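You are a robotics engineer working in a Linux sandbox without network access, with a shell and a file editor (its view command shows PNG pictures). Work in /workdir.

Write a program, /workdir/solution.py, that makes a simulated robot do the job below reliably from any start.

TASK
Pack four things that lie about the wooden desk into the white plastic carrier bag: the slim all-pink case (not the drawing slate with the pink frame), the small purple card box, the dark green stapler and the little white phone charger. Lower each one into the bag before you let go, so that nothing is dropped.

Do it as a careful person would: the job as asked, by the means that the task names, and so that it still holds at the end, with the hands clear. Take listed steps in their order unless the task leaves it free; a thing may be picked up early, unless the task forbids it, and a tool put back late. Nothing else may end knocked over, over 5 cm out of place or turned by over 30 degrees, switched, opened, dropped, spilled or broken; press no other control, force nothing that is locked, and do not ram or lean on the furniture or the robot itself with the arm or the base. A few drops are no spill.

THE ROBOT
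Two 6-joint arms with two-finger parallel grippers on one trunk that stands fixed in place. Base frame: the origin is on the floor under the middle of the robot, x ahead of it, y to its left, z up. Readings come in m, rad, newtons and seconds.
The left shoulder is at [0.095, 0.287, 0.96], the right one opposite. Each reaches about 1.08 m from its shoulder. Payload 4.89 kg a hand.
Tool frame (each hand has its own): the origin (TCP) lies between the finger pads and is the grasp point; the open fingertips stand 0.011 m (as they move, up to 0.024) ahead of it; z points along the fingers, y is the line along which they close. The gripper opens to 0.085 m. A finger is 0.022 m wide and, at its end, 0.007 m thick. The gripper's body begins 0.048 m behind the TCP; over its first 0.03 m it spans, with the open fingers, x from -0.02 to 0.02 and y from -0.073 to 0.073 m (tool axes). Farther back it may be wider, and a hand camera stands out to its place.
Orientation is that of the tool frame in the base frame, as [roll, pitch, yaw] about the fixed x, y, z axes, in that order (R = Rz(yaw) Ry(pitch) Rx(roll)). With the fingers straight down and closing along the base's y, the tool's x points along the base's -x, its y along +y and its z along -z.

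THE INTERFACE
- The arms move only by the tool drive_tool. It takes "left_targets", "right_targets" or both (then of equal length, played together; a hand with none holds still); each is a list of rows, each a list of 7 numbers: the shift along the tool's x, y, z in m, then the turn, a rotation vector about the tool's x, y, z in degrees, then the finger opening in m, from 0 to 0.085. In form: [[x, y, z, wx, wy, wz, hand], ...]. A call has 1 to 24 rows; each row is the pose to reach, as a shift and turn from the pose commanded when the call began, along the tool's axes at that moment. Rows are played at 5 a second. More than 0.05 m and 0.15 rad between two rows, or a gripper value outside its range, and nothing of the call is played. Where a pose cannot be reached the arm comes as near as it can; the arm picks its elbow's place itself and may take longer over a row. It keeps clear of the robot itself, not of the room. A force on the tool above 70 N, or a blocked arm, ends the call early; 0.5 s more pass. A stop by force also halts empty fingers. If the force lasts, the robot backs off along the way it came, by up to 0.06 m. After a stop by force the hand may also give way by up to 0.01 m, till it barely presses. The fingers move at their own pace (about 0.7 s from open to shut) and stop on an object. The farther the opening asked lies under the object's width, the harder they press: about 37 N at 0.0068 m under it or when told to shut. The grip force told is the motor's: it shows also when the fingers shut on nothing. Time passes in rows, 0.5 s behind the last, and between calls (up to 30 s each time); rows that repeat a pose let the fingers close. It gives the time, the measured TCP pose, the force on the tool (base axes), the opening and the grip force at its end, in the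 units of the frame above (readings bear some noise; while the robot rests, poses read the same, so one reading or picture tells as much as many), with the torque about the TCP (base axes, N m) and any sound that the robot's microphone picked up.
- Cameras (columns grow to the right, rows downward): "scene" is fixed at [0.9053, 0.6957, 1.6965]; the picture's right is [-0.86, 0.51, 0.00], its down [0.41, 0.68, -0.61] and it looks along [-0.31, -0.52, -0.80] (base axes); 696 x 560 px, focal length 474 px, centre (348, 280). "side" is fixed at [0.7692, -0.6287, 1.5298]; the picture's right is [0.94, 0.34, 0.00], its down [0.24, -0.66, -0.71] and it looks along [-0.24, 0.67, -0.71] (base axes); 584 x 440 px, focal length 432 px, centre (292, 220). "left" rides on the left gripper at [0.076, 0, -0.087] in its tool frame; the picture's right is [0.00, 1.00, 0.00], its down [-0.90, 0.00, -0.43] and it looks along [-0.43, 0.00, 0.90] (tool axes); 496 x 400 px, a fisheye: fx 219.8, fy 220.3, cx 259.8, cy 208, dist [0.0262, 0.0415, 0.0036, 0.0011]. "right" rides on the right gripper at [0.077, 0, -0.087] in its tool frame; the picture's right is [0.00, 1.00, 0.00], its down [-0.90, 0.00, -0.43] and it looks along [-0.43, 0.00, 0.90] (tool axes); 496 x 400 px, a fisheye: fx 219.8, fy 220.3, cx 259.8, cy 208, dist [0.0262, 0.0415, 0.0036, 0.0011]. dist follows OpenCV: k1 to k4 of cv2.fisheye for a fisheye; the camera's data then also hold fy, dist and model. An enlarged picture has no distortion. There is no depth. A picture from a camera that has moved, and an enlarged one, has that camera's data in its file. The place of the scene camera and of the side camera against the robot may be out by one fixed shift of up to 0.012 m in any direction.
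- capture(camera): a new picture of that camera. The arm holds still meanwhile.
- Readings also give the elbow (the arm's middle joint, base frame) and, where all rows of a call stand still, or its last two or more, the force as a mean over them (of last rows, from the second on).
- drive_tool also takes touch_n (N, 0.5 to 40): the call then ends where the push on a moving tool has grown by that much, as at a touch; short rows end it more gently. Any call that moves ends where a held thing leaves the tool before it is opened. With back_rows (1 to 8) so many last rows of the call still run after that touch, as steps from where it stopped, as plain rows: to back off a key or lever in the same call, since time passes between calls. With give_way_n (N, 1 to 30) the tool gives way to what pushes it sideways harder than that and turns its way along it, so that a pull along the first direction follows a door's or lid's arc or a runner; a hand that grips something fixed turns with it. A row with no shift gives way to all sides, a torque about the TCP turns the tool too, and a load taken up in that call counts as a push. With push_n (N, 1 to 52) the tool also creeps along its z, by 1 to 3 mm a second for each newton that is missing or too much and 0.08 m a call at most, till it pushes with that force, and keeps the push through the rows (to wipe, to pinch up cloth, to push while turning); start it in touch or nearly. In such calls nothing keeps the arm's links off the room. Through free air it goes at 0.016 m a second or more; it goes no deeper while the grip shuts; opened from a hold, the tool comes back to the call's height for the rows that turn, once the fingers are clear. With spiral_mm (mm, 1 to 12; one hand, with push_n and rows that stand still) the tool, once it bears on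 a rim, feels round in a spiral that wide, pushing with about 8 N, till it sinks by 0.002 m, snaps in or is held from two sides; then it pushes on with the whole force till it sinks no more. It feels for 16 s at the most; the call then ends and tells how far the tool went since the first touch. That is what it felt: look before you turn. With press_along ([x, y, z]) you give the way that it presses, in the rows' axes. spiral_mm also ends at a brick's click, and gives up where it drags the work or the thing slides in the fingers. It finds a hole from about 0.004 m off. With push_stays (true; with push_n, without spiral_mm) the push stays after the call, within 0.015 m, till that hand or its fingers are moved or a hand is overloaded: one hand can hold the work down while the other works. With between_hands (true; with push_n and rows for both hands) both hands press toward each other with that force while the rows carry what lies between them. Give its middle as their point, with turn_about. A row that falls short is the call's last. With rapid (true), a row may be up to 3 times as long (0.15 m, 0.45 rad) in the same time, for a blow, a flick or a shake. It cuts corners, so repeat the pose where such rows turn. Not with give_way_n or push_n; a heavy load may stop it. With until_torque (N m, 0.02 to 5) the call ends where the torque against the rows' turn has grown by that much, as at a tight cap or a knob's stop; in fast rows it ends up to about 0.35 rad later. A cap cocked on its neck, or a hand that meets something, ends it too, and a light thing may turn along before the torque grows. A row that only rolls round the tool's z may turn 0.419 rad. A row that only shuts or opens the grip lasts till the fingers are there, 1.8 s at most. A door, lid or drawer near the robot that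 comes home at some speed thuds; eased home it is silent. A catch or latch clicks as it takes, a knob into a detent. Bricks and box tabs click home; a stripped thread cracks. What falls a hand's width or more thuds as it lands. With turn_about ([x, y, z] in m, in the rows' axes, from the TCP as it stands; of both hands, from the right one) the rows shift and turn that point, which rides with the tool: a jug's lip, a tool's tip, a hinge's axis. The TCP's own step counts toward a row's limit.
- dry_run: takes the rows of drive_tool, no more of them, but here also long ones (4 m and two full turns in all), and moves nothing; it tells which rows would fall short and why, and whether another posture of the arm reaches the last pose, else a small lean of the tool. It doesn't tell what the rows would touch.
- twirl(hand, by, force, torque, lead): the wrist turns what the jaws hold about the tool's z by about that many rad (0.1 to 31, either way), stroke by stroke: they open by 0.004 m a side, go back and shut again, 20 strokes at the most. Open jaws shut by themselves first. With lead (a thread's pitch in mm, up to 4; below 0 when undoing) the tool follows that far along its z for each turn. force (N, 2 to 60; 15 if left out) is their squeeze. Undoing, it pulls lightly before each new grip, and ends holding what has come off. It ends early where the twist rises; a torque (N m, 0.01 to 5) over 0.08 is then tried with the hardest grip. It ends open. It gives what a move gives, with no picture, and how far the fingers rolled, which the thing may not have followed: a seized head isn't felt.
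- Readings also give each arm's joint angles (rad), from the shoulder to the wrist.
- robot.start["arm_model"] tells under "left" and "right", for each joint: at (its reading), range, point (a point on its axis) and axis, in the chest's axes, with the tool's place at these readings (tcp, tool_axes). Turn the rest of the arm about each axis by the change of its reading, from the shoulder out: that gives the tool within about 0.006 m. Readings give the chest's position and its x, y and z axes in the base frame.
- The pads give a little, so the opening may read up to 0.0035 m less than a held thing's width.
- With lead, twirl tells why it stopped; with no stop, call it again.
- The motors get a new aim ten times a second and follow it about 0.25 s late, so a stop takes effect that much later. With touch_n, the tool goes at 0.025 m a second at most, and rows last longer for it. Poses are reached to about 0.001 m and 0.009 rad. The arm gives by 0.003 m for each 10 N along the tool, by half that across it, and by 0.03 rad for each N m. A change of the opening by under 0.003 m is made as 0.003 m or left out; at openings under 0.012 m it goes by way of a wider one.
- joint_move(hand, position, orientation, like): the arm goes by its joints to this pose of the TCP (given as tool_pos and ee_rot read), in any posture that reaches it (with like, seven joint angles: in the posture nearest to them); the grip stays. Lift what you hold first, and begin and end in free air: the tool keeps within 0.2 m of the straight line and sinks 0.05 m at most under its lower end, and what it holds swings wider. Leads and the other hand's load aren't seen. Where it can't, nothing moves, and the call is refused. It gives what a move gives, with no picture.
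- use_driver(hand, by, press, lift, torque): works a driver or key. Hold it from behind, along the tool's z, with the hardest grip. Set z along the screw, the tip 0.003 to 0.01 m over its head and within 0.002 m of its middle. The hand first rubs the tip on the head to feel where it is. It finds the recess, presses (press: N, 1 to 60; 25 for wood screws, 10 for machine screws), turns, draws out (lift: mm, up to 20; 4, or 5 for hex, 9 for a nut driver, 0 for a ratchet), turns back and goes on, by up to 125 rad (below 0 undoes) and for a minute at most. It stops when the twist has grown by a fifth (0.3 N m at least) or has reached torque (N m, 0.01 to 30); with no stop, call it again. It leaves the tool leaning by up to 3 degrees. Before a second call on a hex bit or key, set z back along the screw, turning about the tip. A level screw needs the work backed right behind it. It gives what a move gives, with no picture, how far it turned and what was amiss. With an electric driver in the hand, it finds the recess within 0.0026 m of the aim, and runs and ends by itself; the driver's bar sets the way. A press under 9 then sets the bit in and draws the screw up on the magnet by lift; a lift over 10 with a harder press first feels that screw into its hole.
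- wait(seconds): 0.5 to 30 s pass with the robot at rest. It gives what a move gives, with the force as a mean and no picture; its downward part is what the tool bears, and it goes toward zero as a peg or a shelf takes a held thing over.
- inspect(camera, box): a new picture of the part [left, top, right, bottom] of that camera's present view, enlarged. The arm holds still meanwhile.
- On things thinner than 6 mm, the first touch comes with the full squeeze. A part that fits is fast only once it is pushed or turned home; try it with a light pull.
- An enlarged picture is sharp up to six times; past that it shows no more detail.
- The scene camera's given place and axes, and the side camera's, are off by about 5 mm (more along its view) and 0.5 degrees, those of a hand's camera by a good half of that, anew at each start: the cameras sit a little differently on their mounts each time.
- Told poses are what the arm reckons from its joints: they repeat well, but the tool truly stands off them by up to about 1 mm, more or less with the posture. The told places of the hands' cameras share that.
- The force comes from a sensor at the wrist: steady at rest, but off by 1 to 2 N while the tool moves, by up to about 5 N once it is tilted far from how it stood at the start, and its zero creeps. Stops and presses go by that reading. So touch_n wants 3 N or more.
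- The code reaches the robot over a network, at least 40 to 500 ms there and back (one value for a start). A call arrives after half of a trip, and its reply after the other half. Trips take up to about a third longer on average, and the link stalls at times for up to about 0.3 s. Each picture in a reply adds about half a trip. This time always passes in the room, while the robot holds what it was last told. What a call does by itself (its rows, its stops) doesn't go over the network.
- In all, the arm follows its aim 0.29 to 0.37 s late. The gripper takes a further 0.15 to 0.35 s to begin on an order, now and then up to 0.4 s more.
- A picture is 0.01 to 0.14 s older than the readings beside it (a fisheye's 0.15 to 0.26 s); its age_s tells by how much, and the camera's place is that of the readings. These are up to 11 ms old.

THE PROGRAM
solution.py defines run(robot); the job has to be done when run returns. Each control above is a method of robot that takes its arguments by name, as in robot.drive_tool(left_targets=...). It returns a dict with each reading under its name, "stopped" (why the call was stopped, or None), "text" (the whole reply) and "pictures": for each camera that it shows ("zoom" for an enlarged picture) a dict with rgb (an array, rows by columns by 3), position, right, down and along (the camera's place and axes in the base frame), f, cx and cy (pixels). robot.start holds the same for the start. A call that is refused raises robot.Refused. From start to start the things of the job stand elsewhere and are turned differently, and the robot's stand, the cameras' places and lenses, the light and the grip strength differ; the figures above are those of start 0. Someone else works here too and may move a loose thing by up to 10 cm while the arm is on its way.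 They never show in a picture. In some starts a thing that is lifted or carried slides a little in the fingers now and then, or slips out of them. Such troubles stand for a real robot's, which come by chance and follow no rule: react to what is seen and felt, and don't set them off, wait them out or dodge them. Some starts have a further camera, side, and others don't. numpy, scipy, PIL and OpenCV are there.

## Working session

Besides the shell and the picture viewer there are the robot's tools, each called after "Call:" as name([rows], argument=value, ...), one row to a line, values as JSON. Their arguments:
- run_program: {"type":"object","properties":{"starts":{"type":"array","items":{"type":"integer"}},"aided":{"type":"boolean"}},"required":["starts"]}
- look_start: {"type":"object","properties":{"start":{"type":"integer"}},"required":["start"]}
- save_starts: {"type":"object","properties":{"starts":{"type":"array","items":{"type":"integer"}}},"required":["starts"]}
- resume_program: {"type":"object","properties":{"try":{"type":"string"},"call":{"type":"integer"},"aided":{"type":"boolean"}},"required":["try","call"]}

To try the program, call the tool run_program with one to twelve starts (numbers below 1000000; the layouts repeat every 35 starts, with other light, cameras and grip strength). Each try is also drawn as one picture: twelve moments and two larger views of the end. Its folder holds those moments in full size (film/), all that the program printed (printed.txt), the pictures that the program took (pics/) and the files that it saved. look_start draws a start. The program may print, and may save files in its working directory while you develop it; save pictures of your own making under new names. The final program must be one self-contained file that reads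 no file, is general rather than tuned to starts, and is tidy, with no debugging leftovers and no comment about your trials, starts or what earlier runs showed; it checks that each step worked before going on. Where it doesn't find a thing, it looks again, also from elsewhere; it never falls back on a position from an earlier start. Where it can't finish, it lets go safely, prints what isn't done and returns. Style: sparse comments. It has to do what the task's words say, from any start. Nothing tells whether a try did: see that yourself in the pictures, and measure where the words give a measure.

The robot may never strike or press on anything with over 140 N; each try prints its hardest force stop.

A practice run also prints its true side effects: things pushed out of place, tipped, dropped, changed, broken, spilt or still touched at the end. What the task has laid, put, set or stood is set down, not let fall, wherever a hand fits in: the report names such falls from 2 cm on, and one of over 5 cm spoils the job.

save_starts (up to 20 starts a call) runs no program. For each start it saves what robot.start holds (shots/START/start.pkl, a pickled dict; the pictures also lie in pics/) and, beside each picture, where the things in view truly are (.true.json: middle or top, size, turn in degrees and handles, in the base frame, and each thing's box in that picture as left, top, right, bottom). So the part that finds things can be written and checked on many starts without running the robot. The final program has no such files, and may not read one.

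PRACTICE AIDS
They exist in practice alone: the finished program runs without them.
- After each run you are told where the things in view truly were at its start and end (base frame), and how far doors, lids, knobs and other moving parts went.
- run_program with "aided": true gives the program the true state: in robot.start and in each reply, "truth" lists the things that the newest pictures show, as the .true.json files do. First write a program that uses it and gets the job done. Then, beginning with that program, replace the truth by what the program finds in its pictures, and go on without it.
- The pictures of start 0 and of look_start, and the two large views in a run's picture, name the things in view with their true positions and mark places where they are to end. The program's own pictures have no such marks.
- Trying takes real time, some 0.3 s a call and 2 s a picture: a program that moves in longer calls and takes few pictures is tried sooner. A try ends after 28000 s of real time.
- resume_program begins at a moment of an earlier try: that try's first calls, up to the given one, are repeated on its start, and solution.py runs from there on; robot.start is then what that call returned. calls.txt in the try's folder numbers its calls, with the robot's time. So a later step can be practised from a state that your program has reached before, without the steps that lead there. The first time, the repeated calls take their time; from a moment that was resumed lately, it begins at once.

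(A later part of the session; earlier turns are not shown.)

```bash
cd /workdir; cat > tools/sm.sh <<'E'
for r in "$@"; do echo "=== $r"; grep -v "\] scan\|: \[\] \|calibrate" /workdir/runs/$r/printed.txt | sed -e 's/ yaw None.*//' -e 's/stopped in row//' -e 's/: the force on the tool changed by as m[a-z]*//' -e "s/ cpu=[0-9.]*//" -e "s/'[a-z]*_tool_pos'//; s/'[a-z]*_force'/F/g; s/'[a-z]*_grip_width'/w/; s/ size \[[^]]*\]//g" | cut -c1-270; done
E
sh tools/sm.sh 009_start0 009_start24 | head -120
```

```text
=== 009_start0
[38-48 t=78] look_into_bag mouth [0.603, 0.028] top 0.917 walls 1900 contents 0 packed [] TRUE [0.646, 0.032, 0.778]
[0-48 t=78] get_bearings desk 0.7250 whites [array([ 91.8501  , 100.390625, 116.076416], dtype=float32), array([126.8125 , 139.63086, 162.64014], dtype=float32)]
[48-48 t=78] on_desk card box: ['card box [0.7628, 0.543, 0.7524] yaw 163 misfit 0.89'] TRUE [0.765, 0.543, 0.76] yaw -18.0 tilt 0 z [0.75, 0.77] 
[58-58 t=93] on_desk card box: ['card box [0.7645, 0.5444, 0.7515] yaw 163 misfit 0.78'] TRUE [0.765, 0.543, 0.76] yaw -18.0 tilt 0 z [0.75, 0.77] 
[58-58 t=93] plan_packing grasp yaw -0.30 tilt 0.0 open 0.076 tips [0.0, 0.0, 0.003] cost 0.1 | spot [0.63, 0.073, 0.739] yaw -0.30 roll 0.35 cost 8.2 risk 4.2 clr {'wall': [22, 27, 39, 18, 12, 11]}
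[61-61 t=104] shift_seen 0.0000 of [0.7645, 0.5444, 0.7515] TRUE [0.765, 0.543, 0.76] yaw -18.0 tilt 0 z [0.75, 0.77] 
[58-65 t=116] pick True width 0.0599 at [0.7641, 0.5442, 0.793] TRUE [0.765, 0.544, 0.78] yaw -17.0 tilt 0 z [0.77, 0.791] 
[68-68 t=124] shift_seen 0.0000 of [0.6041, -0.0103, 0.9768] TRUE [0.604, -0.014, 0.987] yaw -17.0 tilt 20 z [0.967, 1.006] 
[68-68 t=124] shift_seen BAG 0.0000
  [72] STOP  9 (left hand) {: [0.6272, 0.0648, 0.7611], F: [-0.8, -0.2, -0.4], w: 0.0599, 'left_gripper_force': 36.5}
[65-75 t=149] lower_into_bag released True expected touch at [0.6276, 0.0655, 0.7595] TRUE [0.63, 0.072, 0.74] yaw -18.0 tilt 0 z [0.73, 0.75] 
[75-85 t=161] look_into_bag mouth [0.603, 0.027] top 0.916 walls 2226 contents 804 packed ['card box'] TRUE [0.647, 0.033, 0.778]
[85-85 t=161] on_desk pink case: ['pink case [0.576, -0.1858, 0.7225] yaw 90 misfit 0.62'] TRUE [0.578, -0.18, 0.738] yaw -90.0 tilt 0 z [0.728, 0.748] 
[96-96 t=178] on_desk pink case: ['pink case [0.5787, -0.1802, 0.7275] yaw 90 misfit 0.54'] TRUE [0.578, -0.18, 0.738] yaw -90.0 tilt 0 z [0.728, 0.748] 
[96-96 t=178] plan_packing grasp yaw -1.57 tilt 0.2 open 0.055 tips [-0.03, 0.0, 0.0053] cost 5.6 | spot [0.612, -0.0, 0.732] yaw -0.15 roll -0.14 cost 15.0 risk 7.5 clr {'wall': [21, 11, 23, 15, 19, 9], 'cont': [7, 44, 94, 77, 98, 16]}
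[99-99 t=195] shift_seen 0.0010 of [0.5787, -0.1802, 0.7275] TRUE [0.578, -0.18, 0.738] yaw -90.0 tilt 0 z [0.728, 0.748] 
[96-103 t=207] pick True width 0.0361 at [0.5789, -0.1549, 0.7747] TRUE [0.578, -0.18, 0.757] yaw -89.0 tilt 1 z [0.747, 0.768] 
[106-106 t=213] shift_seen 0.0000 of [0.6173, 0.0336, 0.9761] TRUE [0.618, 0.034, 0.987] yaw -8.0 tilt 8 z [0.974, 0.999] 
[106-106 t=213] shift_seen BAG 0.0000
  [109] STOP  10 (right hand) {: [0.588, 0.0074, 0.7587], F: [0.5, -0.2, -0.8], w: 0.0361, 'right_gripper_force': 36.4}
[103-112 t=238] lower_into_bag released True expected touch at [0.5877, 0.0071, 0.759] TRUE [0.612, 0.0, 0.74] yaw -9.0 tilt 0 z [0.729, 0.75] 
[112-122 t=249] look_into_bag mouth [0.599, 0.025] top 0.917 walls 1660 contents 1304 packed ['card box', 'pink case'] TRUE [0.645, 0.033, 0.776]
[122-122 t=249] on_desk charger: ['charger [0.7112, -0.2757, 0.721] yaw 180 misfit 0.90', 'charger [0.771, -0.1679, 0.7519] yaw 24 misfit 2.55'] TRUE [0.723, -0.269, 0.736] yaw -85.0 tilt 0 z [0.725, 0.747] 
[132-132 t=263] on_desk charger: ['charger [0.7151, -0.2702, 0.7241] yaw 4 misfit 0.63', 'charger [0.7785, -0.1669, 0.7672] yaw 35 misfit 2.88'] TRUE [0.723, -0.269, 0.736] yaw -85.0 tilt 0 z [0.725, 0.747] 
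[132-132 t=263] plan_packing grasp yaw 0.08 tilt -0.1 open 0.050 tips [0.0, 0.0, 0.0045] cost 7.4 | spot [0.596, -0.002, 0.752] yaw 0.00 roll -0.21 cost 16.8 risk 3.0 clr {'wall': [16, 14, 33, 59, 17, 23]}
[135-135 t=269] shift_seen 0.0000 of [0.7151, -0.2702, 0.7241] TRUE [0.723, -0.269, 0.736] yaw -85.0 tilt 0 z [0.725, 0.747] 
[132-139 t=280] pick True width 0.0339 at [0.7123, -0.2706, 0.7713] TRUE [0.723, -0.269, 0.756] yaw -86.0 tilt 0 z [0.744, 0.767] 
[142-142 t=287] shift_seen 0.0160 of [0.5962, 0.046, 0.9767] TRUE [0.603, 0.048, 0.989] yaw -90.0 tilt 12 z [0.974, 1.003] 
[142-142 t=287] shift_seen BAG 0.0000
[139-142 t=287] lower_into_bag released False expected touch at [0.593, 0.0037, 0.7785] TRUE [0.603, 0.048, 0.989] yaw -90.0 tilt 12 z [0.974, 1.003] 
  [148] STOP  4 (right hand) {: [0.7125, -0.27, 0.7517], F: [-0.3, 0.0, 0.6], w: 0.0339, 'right_gripper_force': 36.4}
[142-150 t=310] empty_hand [0.0672, 0.0412]
[151-161 t=324] look_into_bag mouth [0.599, 0.028] top 0.917 walls 1724 contents 1301 packed ['card box', 'pink case'] TRUE [0.645, 0.033, 0.776]
[171-171 t=338] on_desk charger: ['charger [0.715, -0.2694, 0.7257] yaw 5 misfit 0.75', 'charger [0.7793, -0.1648, 0.7637] yaw 34 misfit 3.19'] TRUE [0.723, -0.269, 0.736] yaw -86.0 tilt 0 z [0.725, 0.747] 
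[171-171 t=338] plan_packing grasp yaw 0.08 tilt -0.1 open 0.050 tips [0.0, 0.0, 0.0045] cost 13.8 | spot [0.599, 0.001, 0.751] yaw 0.00 roll -0.21 cost 22.8 risk 3.6 clr {'wall': [12, 13, 31, 55, 15, 25]}
[174-174 t=345] shift_seen 0.0000 of [0.715, -0.2694, 0.7257] TRUE [0.723, -0.269, 0.736] yaw -86.0 tilt 0 z [0.725, 0.747] 
[171-178 t=356] pick True width 0.0339 at [0.7118, -0.2703, 0.7728] TRUE [0.724, -0.269, 0.756] yaw -85.0 tilt 0 z [0.745, 0.767] 
[181-181 t=363] shift_seen 0.0150 of [0.5987, 0.0487, 0.9772] TRUE [0.607, 0.051, 0.987] yaw -90.0 tilt 12 z [0.972, 1.001] 
[181-181 t=363] shift_seen BAG 0.0000
  [184] STOP  9 (right hand) {: [0.5952, 0.0068, 0.7806], F: [-0.2, 0.2, 0.9], w: 0.0339, 'right_gripper_force': 36.8}
[178-187 t=386] lower_into_bag released True expected touch at [0.5955, 0.0062, 0.7779] TRUE [0.607, 0.004, 0.761] yaw -90.0 tilt 0 z [0.749, 0.772] 
[187-197 t=397] look_into_bag mouth [0.601, 0.03] top 0.916 walls 1713 contents 1100 packed ['card box', 'pink case', 'charger'] TRUE [0.645, 0.033, 0.776]
[197-197 t=397] on_desk stapler: ['stapler [0.6248, 0.4075, 0.7505] yaw 104 misfit 0.73'] TRUE [0.626, 0.407, 0.762] yaw 106.0 tilt 0 z [0.75, 0.774] 
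[208-208 t=414] on_desk stapler: ['stapler [0.6259, 0.4086, 0.7503] yaw 106 misfit 0.38'] TRUE [0.626, 0.407, 0.762] yaw 106.0 tilt 0 z [0.75, 0.774] 
[208-208 t=414] plan_packing grasp yaw -1.29 tilt 0.0 open 0.046 tips [0.0, 0.0, 0.018] cost 0.3 | spot [0.619, 0.063, 0.753] yaw 0.00 roll 0.28 cost 22.9 risk 12.5 clr {'wall': [19, 7, 46, 34, 45, 9], 'cont': [50, 9, 104, 100, 97, 24]}
[211-211 t=426] shift_seen 0.0000 of [0.6259, 0.4086, 0.7503] TRUE [0.626, 0.407, 0.762] yaw 106.0 tilt 0 z [0.75, 0.774] 
[208-215 t=438] pick True width 0.0269 at [0.626, 0.4088, 0.8112] TRUE [0.626, 0.407, 0.782] yaw 106.0 tilt 0 z [0.77, 0.795] 
[218-218 t=445] shift_seen 0.0000 of [0.6189, -0.0011, 0.9763] TRUE [0.618, -0.005, 0.988] yaw 179.0 tilt 16 z [0.973, 1.004] 
[218-218 t=445] shift_seen BAG 0.0020
  [221] STOP  11 (left hand) {: [0.6195, 0.0522, 0.7925], F: [-0.6, -0.1, 1.3], w: 0.0269, 'left_gripper_force': 36.9}
[215-224 t=468] lower_into_bag released True expected touch at [0.6189, 0.0518, 0.7926] TRUE [0.62, 0.04, 0.748] yaw 161.0 tilt 45 z [0.729, 0.768] 
[224-234 t=480] look_into_bag mouth [0.593, 0.029] top 0.917 walls 1979 contents 1431 packed ['card box', 'pink case', 'charger', 'stapler'] TRUE [0.644, 0.034, 0.776]
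All four things are in the bag.
=== 009_start24
[38-48 t=63] look_into_bag mouth [0.602, 0.029] top 0.912 walls 2178 contents 10 packed [] TRUE [0.646, 0.032, 0.778]
[0-48 t=63] get_bearings desk 0.7237 whites [array([110.09839, 114.55908, 131.9834 ], dtype=float32), array([101.41138 , 111.456055, 130.98413 ], dtype=float32)]
[48-48 t=63] on_desk card box: ['card box [0.7056, 0.5773, 0.7452] yaw 48 misfit 1.26'] TRUE [0.704, 0.573, 0.76] yaw 49.0 tilt 0 z [0.75, 0.77] 
[58-58 t=78] on_desk card box: ['card box [0.7045, 0.5726, 0.7505] yaw 50 misfit 0.84'] TRUE [0.704, 0.573, 0.76] yaw 49.0 tilt 0 z [0.75, 0.77] 
[58-58 t=78] plan_packing grasp yaw 0.86 tilt 0.0 open 0.076 tips [0.0, 0.0, 0.003] cost 0.2 | spot [0.632, 0.074, 0.738] yaw -0.30 roll 0.35 cost 7.9 risk 3.8 clr {'wall': [20, 27, 37, 17, 15, 12], 'cont': [55, 77, 45, 44, 119, 38]}
[61-61 t=89] shift_seen 0.0000 of [0.7045, 0.5726, 0.7505] TRUE [0.704, 0.573, 0.76] yaw 49.0 tilt 0 z [0.75, 0.77] 
[58-65 t=99] pick True width 0.0601 at [0.7044, 0.5733, 0.7918] TRUE [0.704, 0.573, 0.78] yaw 49.0 tilt 1 z [0.77, 0.791] 
[68-68 t=107] shift_seen 0.0000 of [0.6066, -0.0081, 0.9724] TRUE [0.605, -0.011, 0.98] yaw -17.0 tilt 20 z [0.96, 1.0] 
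[68-68 t=107] shift_seen BAG 0.0000
  [71] STOP  9 (left hand) {: [0.63, 0.0663, 0.7603], F: [0.4, 0.6, -0.8], w: 0.0601, 'left_gripper_force': 30.1}
[65-74 t=129] lower_into_bag released True expected touch at [0.6297, 0.0666, 0.7581] TRUE [0.632, 0.076, 0.74] yaw -18.0 tilt 0 z [0.73, 0.75] 
[74-84 t=138] look_into_bag mouth [0.603, 0.026] top 0.916 walls 2395 contents 822 packed ['card box'] TRUE [0.646, 0.031, 0.778]
[84-84 t=138] on_desk pink case: ['pink case [0.5817, -0.1771, 0.7277] yaw 90 misfit 0.52'] TRUE [0.578, -0.18, 0.738] yaw -90.0 tilt 0 z [0.728, 0.748] 
[95-95 t=152] on_desk pink case: ['pink case [0.5785, -0.1793, 0.7258] yaw 90 misfit 0.57'] TRUE [0.578, -0.18, 0.738] yaw -90.0 tilt 0 z [0.728, 0.748] 
[95-95 t=152] plan_packing grasp yaw -1.57 tilt 0.2 open 0.055 tips [-0.03, 0.0, 0.0053] cost 5.8 | spot [0.612, -0.001, 0.73] yaw 0.00 roll -0.14 cost 11.7 risk 4.5 clr {'wall': [18, 15, 31, 21, 24, 13], 'cont': [12, 46, 93, 75, 100, 11]}
[98-98 t=164] shift_seen 0.0000 of [0.5785, -0.1793, 0.7258] TRUE [0.578, -0.18, 0.738] yaw -90.0 tilt 0 z [0.728, 0.748] 
[95-102 t=174] pick True width 0.0359 at [0.5791, -0.154, 0.7728] TRUE [0.578, -0.18, 0.758] yaw -90.0 tilt 0 z [0.748, 0.768] 
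[105-105 t=180] shift_seen 0.0000 of [0.6119, 0.0338, 0.9764] TRUE [0.613, 0.034, 0.989] yaw 0.0 tilt 8 z [0.976, 1.002] 
[105-105 t=180] shift_seen BAG 0.0028
  [108] STOP  11 (right hand) {: [0.5868, 0.0024, 0.7564], F: [0.9, -0.3, 0.6], w: 0.0359, 'right_gripper_force': 30.5}
[102-111 t=203] lower_into_bag released True expected touch at [0.5866, 0.0029, 0.7572] TRUE [0.613, -0.002, 0.74] yaw -1.0 tilt 0 z [0.729, 0.75] 
[111-121 t=212] look_into_bag mouth [0.595, 0.027] top 0.918 walls 2261 contents 1368 packed ['card box', 'pink case'] TRUE [0.645, 0.032, 0.776]
[121-121 t=212] on_desk charger: ['charger [0.631, -0.285, 0.721] yaw 180 misfit 1.31'] TRUE [0.639, -0.284, 0.736] yaw -84.0 tilt 0 z [0.725, 0.747] 
[121-121 t=212] on_desk charger: ['charger [0.6904, 0.56, 0.748] yaw 135 misfit 3.00'] TRUE [0.639, -0.284, 0.736] yaw -84.0 tilt 0 z [0.725, 0.747] 
[131-131 t=223] on_desk charger: ['charger [0.6316, -0.2842, 0.7204] yaw 5 misfit 1.22'] TRUE [0.639, -0.284, 0.736] yaw -84.0 tilt 0 z [0.725, 0.747] 
[131-131 t=223] plan_packing grasp yaw 0.09 tilt 0.0 open 0.050 tips [0.0, 0.0, 0.003] cost 1.9 | spot [0.586, -0.0, 0.752] yaw -0.30 roll -0.21 cost 9.9 risk 1.1 clr {'wall': [18, 15, 40, 40, 24, 19], 'cont': [18, 87, 49, 50, 77, 65]}
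[134-134 t=228] shift_seen 0.0010 of [0.6316, -0.2842, 0.7204] TRUE [0.639, -0.284, 0.736] yaw -84.0 tilt 0 z [0.725, 0.747] 
[131-138 t=238] pick True width 0.034 at [0.6314, -0.2838, 0.7661] TRUE [0.639, -0.283, 0.754] yaw -85.0 tilt 1 z [0.743, 0.765] 
[141-141 t=244] shift_seen 0.0000 of [0.5999, 0.0458, 0.9782] TRUE [0.607, 0.046, 0.992] yaw -107.0 tilt 12 z [0.977, 1.006] 
[141-141 t=244] shift_seen BAG 0.0000
  [144] STOP  11 (right hand) {: [0.5875, 0.0042, 0.7759], F: [0.7, -0.4, -0.3], w: 0.034, 'right_gripper_force': 30.6}
[138-147 t=266] lower_into_bag released True expected touch at [0.5872, 0.0049, 0.7773] TRUE [0.594, -0.002, 0.741] yaw -105.0 tilt 0 z [0.729, 0.752] 
[147-157 t=274] look_into_bag mouth [0.598, 0.03] top 0.916 walls 1931 contents 1308 packed ['card box', 'pink case'] TRUE [0.643, 0.031, 0.774]
[177-177 t=294] on_desk charger: ['charger [0.5786, -0.2161, 0.7197] yaw 180 misfit 3.17', 'charger [0.7633, 0.0012, 0.74] yaw 90 misfit 3.50', 'charger [0.5477, -0.1063, 0.7197] yaw 82 misfit 4.06'] TRUE [0.594, -0.002, 0.741] yaw -105.0 tilt 0 z [0.729, 0.752] 
[187-187 t=304] on_desk charger: ['charger [0.6963, -0.0744, 0.72] yaw 27 misfit 3.60'] TRUE [0.594, -0.002, 0.741] yaw -105.0 tilt 0 z [0.729, 0.752] 
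[197-197 t=315] on_desk charger: ['charger [0.7032, 0.0566, 0.7463] yaw 180 misfit 3.69'] TRUE [0.594, -0.002, 0.741] yaw -105.0 tilt 0 z [0.729, 0.752] 
[207-207 t=326] on_desk charger: ['charger [0.7907, -0.1099, 0.7684] yaw 45 misfit 3.59'] TRUE [0.594, -0.002, 0.741] yaw -105.0 tilt 0 z [0.729, 0.752] 
[217-217 t=336] on_desk charger: ['charger [0.8218, -0.1288, 0.7251] yaw 135 misfit 3.47'] TRUE [0.594, -0.002, 0.741] yaw -105.0 tilt 0 z [0.729, 0.752] 
[228-228 t=350] on_desk charger: ['charger [0.7702, 0.577, 0.7349] yaw 133 misfit 4.35'] TRUE [0.594, -0.002, 0.741] yaw -105.0 tilt 0 z [0.729, 0.752] 
[259-259 t=384] on_desk charger: ['charger [0.7921, -0.1668, 0.7822] yaw 174 misfit 4.17'] TRUE [0.594, -0.002, 0.741] yaw -105.0 tilt 0 z [0.729, 0.752] 
[280-280 t=410] on_desk charger: ['charger [0.6673, 0.4291, 0.7333] yaw 108 misfit 4.23'] TRUE [0.594, -0.002, 0.741] yaw -105.0 tilt 0 z [0.729, 0.752] 
[290-290 t=420] on_desk stapler: ['stapler [0.7441, 0.4497, 0.7443] yaw 6 misfit 1.27'] TRUE [0.744, 0.451, 0.762] yaw 5.0 tilt 0 z [0.75, 0.774] 
[290-290 t=420] on_desk stapler: ['stapler [0.7532, 0.4545, 0.7561] yaw 8 misfit 2.42'] TRUE [0.744, 0.451, 0.762] yaw 5.0 tilt 0 z [0.75, 0.774] 
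[300-300 t=430] on_desk stapler: ['stapler [0.7446, 0.4504, 0.7479] yaw 5 misfit 0.82'] TRUE [0.744, 0.451, 0.762] yaw 5.0 tilt 0 z [0.75, 0.774] 
[300-300 t=430] plan_packing grasp yaw 0.09 tilt 0.0 open 0.046 tips [0.0, 0.0, 0.018] cost 0.0 | spot [0.625, 0.06, 0.75] yaw -0.60 roll 0.35 cost 36.6 risk 23.1 clr {'wall': [20, 20, 40, 47, 20, 4], 'cont': [32, 33, 54, 45, 95, 14]}
[303-303 t=464] shift_seen 0.0000 of [0.7446, 0.4504, 0.7479] TRUE [0.744, 0.451, 0.762] yaw 5.0 tilt 0 z [0.75, 0.774] 
[300-307 t=474] pick True width 0.0269 at [0.7441, 0.4504, 0.8098] TRUE [0.744, 0.45, 0.783] yaw 5.0 tilt 0 z [0.771, 0.795] 
[310-310 t=481] shift_seen 0.0000 of [0.5783, -0.0083, 0.9757] TRUE [0.575, -0.013, 0.989] yaw -35.0 tilt 20 z [0.972, 1.005] 
[310-310 t=481] shift_seen BAG 0.0020
  [313] STOP  9 (left hand) {: [0.6167, 0.0477, 0.7909], F: [0.2, 0.5, -0.7], w: 0.0269, 'left_gripper_force': 31.3}
[307-316 t=503] lower_into_bag released True expected touch at [0.6167, 0.0478, 0.7894] TRUE [0.62, 0.053, 0.762] yaw -34.0 tilt 0 z [0.749, 0.774] 
[316-326 t=512] look_into_bag mouth [0.596, 0.026] top 0.916 walls 2187 contents 1399 packed ['card box', 'pink case', 'stapler'] TRUE [0.643, 0.031, 0.774]
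[337-337 t=527] on_desk charger: ['charger [0.7835, -0.1574, 0.754] yaw -0 misfit 3.43', 'charger [0.5793, -0.213, 0.7197] yaw 90 misfit 3.44'] TRUE [0.595, -0.002, 0.741] yaw -104.0 tilt 0 z [0.729, 0.752] 
[347-347 t=538] on_desk charger: ['charger [0.6795, -0.0819, 0.721] yaw 18 misfit 3.85'] TRUE [0.595, -0.002, 0.741] yaw -104.0 tilt 0 z [0.729, 0.752] 
[367-367 t=559] on_desk charger: ['charger [0.6865, -0.0806, 0.7226] yaw 27 misfit 3.25', 'charger [0.5949, -0.092, 0.7208] yaw -0 misfit 3.80'] TRUE [0.595, -0.002, 0.741] yaw -104.0 tilt 0 z [0.729, 0.752] 
[388-388 t=583] on_desk charger: ['charger [0.6744, 0.4324, 0.736] yaw 90 misfit 4.33'] TRUE [0.595, -0.002, 0.741] yaw -104.0 tilt 0 z [0.729, 0.752] 
[408-408 t=604] on_desk charger: ['charger [0.6723, 0.4338, 0.7284] yaw 180 misfit 3.44', 'charger [0.8021, -0.1293, 0.728] yaw 108 misfit 3.63'] TRUE [0.595, -0.002, 0.741] yaw -104.0 tilt 0 z [0.729, 0.752] 
[439-439 t=640] on_desk charger: ['charger [0.7854, -0.1674, 0.7795] yaw 14 misfit 4.33'] TRUE [0.595, -0.002, 0.741] yaw -104.0 tilt 0 z [0.729, 0.752] 
[449-449 t=653] on_desk charger: ['charger [0.6838, -0.0811, 0.7231] yaw 18 misfit 3.42', 'charger [0.7959, -0.2058, 0.7245] yaw -0 misfit 3.64'] TRUE [0.595, -0.002, 0.741] yaw -104.0 tilt 0 z [0.729, 0.752] 
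[470-470 t=678] on_desk charger: ['charger [0.6748, 0.4286, 0.7291] yaw 90 misfit 4.01', 'charger [0.659, 0.3862, 0.736] yaw 135 misfit 4.13'] TRUE [0.595, -0.002, 0.741] yaw -104.0 tilt 0 z [0.729, 0.752] 
Not seen in the bag: charger
```

```bash
cd /workdir && cat src/a_see.py
```

```text
"""Packs the card box, the pink case, the stapler and the charger into the carrier bag.

Heights come from stereo between shifted pictures of a hand camera. The bag is limp,
so each thing goes in along a straight line on which nothing touches its walls.
"""
import itertools
from dataclasses import dataclass, replace

import cv2
import numpy as np
from scipy import ndimage
from scipy.spatial import ConvexHull, cKDTree
from scipy.spatial.transform import Rotation


@dataclass(frozen=True)
class Kind:
    name: str
    size: tuple
    tone: tuple  # log of red/green, blue/green and brightness, against the bag's white
    spread: tuple
    lane: float  # where it best lies in the bag, to the left of the opening's middle
    rounding: float = 0.005  # how far under its top the outline is seen
    prongs: float = 0.0
    bears: bool = True  # whether another thing may be laid on it


# In the order of packing: two side by side on the bag's floor, then one on each of them.
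KINDS = (
    Kind("card box", (0.090, 0.060, 0.020), (-0.01, 0.30, -0.25), (0.09, 0.14, 0.65), 0.046, rounding=0.0),
    Kind("pink case", (0.105, 0.039, 0.020), (0.87, 0.21, -0.45), (0.22, 0.14, 0.75), -0.027),
    Kind("charger", (0.040, 0.034, 0.022), (-0.01, -0.03, 0.10), (0.07, 0.09, 0.55), -0.027, prongs=0.016),
    Kind("stapler", (0.114, 0.030, 0.040), (-0.22, -0.06, -0.65), (0.08, 0.08, 0.55), 0.033, bears=False),
)

FLIP = np.diag([-1.0, 1.0, -1.0])
NOMINAL_DESK = 0.75
BASELINE = 0.035
TRUSTED = 0.45
EYE_HEIGHT = 0.39
OPEN = 0.085
RELEASE = 0.007
FILM = 0.004
UP = np.array([0.0, 0.0, 1.0])
STATIONS = (("right", 0.68, -0.12), ("left", 0.75, 0.42), ("left", 0.66, 0.20),
            ("right", 0.74, -0.30), ("left", 0.70, 0.62))


class Trouble(Exception):
    pass


# ---------------------------------------------------------------- pictures

def blur(image, sigma):
    return cv2.GaussianBlur(image, (0, 0), sigma)


def disc(radius):
    size = 2 * max(1, round(radius)) + 1
    return cv2.getStructuringElement(cv2.MORPH_ELLIPSE, (size, size))


def morph(mask, operation, radius):
    return cv2.morphologyEx(mask.astype(np.uint8), operation, disc(radius)) > 0


def project(picture, points):
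    offset = np.asarray(points, float) - picture["position"]
    x, y, z = (offset @ np.asarray(picture[axis]) for axis in ("right", "down", "along"))
    if picture.get("model") == "fisheye":
        radius = np.hypot(x, y) + 1e-12
        angle = np.arctan2(radius, z)
        scale = angle * np.polyval([*picture["dist"][::-1], 1], angle ** 2) / radius
    else:
        scale = 1 / np.maximum(z, 1e-6)
    return np.stack([picture["f"] * x * scale + picture["cx"],
                     picture.get("fy", picture["f"]) * y * scale + picture["cy"]], -1)


def sample(picture, points):
    """The colours that the picture shows at a grid of points, and which of them it shows."""
    pixels = (project(picture, points) - 0.5).astype(np.float32)
    rgb = np.asarray(picture["rgb"], np.float32)
    shown = ((pixels >= 0) & (pixels <= np.array(rgb.shape[1::-1]) - 1)).all(-1)
    return cv2.remap(rgb, pixels, None, cv2.INTER_LINEAR, borderMode=cv2.BORDER_REPLICATE), shown


def plane(centre, shape, step, level):
    x, y = ((np.arange(n) - (n - 1) / 2) * step + c for n, c in zip(shape, centre))
    return np.stack(np.broadcast_arrays(x[:, None], y[None, :], level), -1)


def lay_flat(picture, centre, shape, step, level):
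    rgb, shown = sample(picture, plane(centre, 2 * np.array(shape), step / 2, level))
    rays = plane(centre, shape, step, level) - picture["position"]
    above_fingers = rays @ picture["down"] < 0.06 * (rays @ picture["along"])
    return cv2.resize(rgb, shape[::-1], interpolation=cv2.INTER_AREA), shown[::2, ::2] & above_fingers


def tones(rgb, white):
    logs = np.log((blur(rgb, 0.8) + 1) / white)
    return np.dstack([logs[..., 0] - logs[..., 1], logs[..., 2] - logs[..., 1], logs.mean(-1)])


def unlikeness(kind, tone):
    return np.linalg.norm((tone - kind.tone) / kind.spread, axis=-1)


# ---------------------------------------------------------------- stereo

def texture(rgb, shown):
    grey = np.sqrt(rgb.mean(2) + 4)
    detail = blur(grey, 0.6) - blur(grey, 2.5)
    noise = 3 * np.percentile(np.abs(detail[shown]), 40) + 1e-4
    return (shown * detail / np.sqrt(blur(detail ** 2, 1.5) + noise ** 2)).astype(np.float32)


def smooth_costs(costs, grey, slope=0.25, jump=6.0):
    """Semi-global matching along rows and columns."""
    total = np.zeros_like(costs)
    for axis, way in itertools.product((0, 1), (1, -1)):
        cost, out, shade = (np.swapaxes(a, 0, axis)[::way] for a in (costs, total, grey))
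        path = np.zeros_like(cost[0])
        for i in range(len(cost)):
            path -= path.min(1, keepdims=True)
            edge = np.abs(shade[i] - shade[max(i - 1, 0)])
            best = np.minimum(path, np.maximum(jump / (1 + 6 * edge), 2 * slope)[:, None])
            best[:, 1:] = np.minimum(best[:, 1:], path[:, :-1] + slope)
            best[:, :-1] = np.minimum(best[:, :-1], path[:, 1:] + slope)
            path = cost[i] + best
            out[i] += path
    return total


class Scan:
    """Colour and height of everything below the last of several shifted pictures."""

    def __init__(self, pictures, level, half, step):
        self.eye, self.axes = pictures[-1]["position"], pictures[-1]["axes"]
        self.level, self.step = level, step
        shape = tuple(round(2 * h / step) for h in half)
        sheets = [lay_flat(p, self.eye, shape, step, level) for p in pictures]
        self.rgb, self.shown = sheets[-1]
        self.ground = plane(self.eye, shape, step, level)
        heights = self.trial_heights()
        costs = self.match([texture(*s) for s in sheets], [p["position"] for p in pictures], heights)
        grey = blur(np.sqrt(self.rgb.mean(2) + 4), 0.7)
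        best = smooth_costs(costs, grey).argmin(2).clip(1, len(heights) - 2)
        below, at, above = np.moveaxis(np.take_along_axis(costs, best[..., None] + (-1, 0, 1), 2), 2, 0)
        patches = cv2.filterSpeckles(best.astype(np.int16), -1, 60, 2)[0]
        self.trust = np.where((patches >= 0) & self.shown, 1 - at, -1)
        between = np.clip((below - above) / np.maximum(2 * (below + above - 2 * at), 0.05), -0.5, 0.5)
        self.z = np.interp(best + between, np.arange(len(heights)), heights)
        self.points = self.raised(self.ground, self.z)
        # An edge lends its height to the plain surface beside it; such pixels are not solid.
        slope = np.hypot(*np.gradient(grey))
        on_edge = slope > 0.4 * cv2.dilate(slope, disc(7))
        self.solid = (self.trust > TRUSTED) & on_edge

    def trial_heights(self):
        top = self.eye[2]
        pixel = self.step / (BASELINE * (top - self.level))
        floor, low, high = 1 / top, 1 / (top - self.level + 0.05), 1 / (top - self.level - 0.21)
        return top - 1 / np.r_[np.arange(floor, low, pixel), np.arange(low, high, pixel / 3)]

    def match(self, textures, eyes, heights):
        own = textures[-1]
        energy = blur(own * own, 1.5) + 0.12
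        costs = np.empty((len(heights), *own.shape), np.float32)
        corner = self.ground[0, 0]
        for cost, z in zip(costs, heights):
            scores = []
            for other, eye in zip(textures[:-1], np.array(eyes[:-1])):
                stretch = (eye[2] - self.level) / (eye[2] - z)
                scale = stretch * (self.eye[2] - z) / (self.eye[2] - self.level)
                shift = (eye + (self.raised(corner, z) - eye) * stretch - corner) / self.step
                moved = cv2.warpAffine(other, np.array([[scale, 0, shift[1]], [0, scale, shift[0]]]),
                                       own.shape[::-1], flags=cv2.INTER_LINEAR | cv2.WARP_INVERSE_MAP)
                scores.append(2 * blur(own * moved, 1.5) / (energy + blur(moved * moved, 1.5)))
            cost[:] = 1 - (np.sum(scores, 0) - 0.75 * np.min(scores, 0)) / (len(scores) - 0.75)
        return np.ascontiguousarray(costs.transpose(1, 2, 0))

    def raised(self, ground, z):
        part = (self.eye[2] - np.asarray(z)) / (self.eye[2] - self.level)
        return self.eye + (ground - self.eye) * part[..., None]
```

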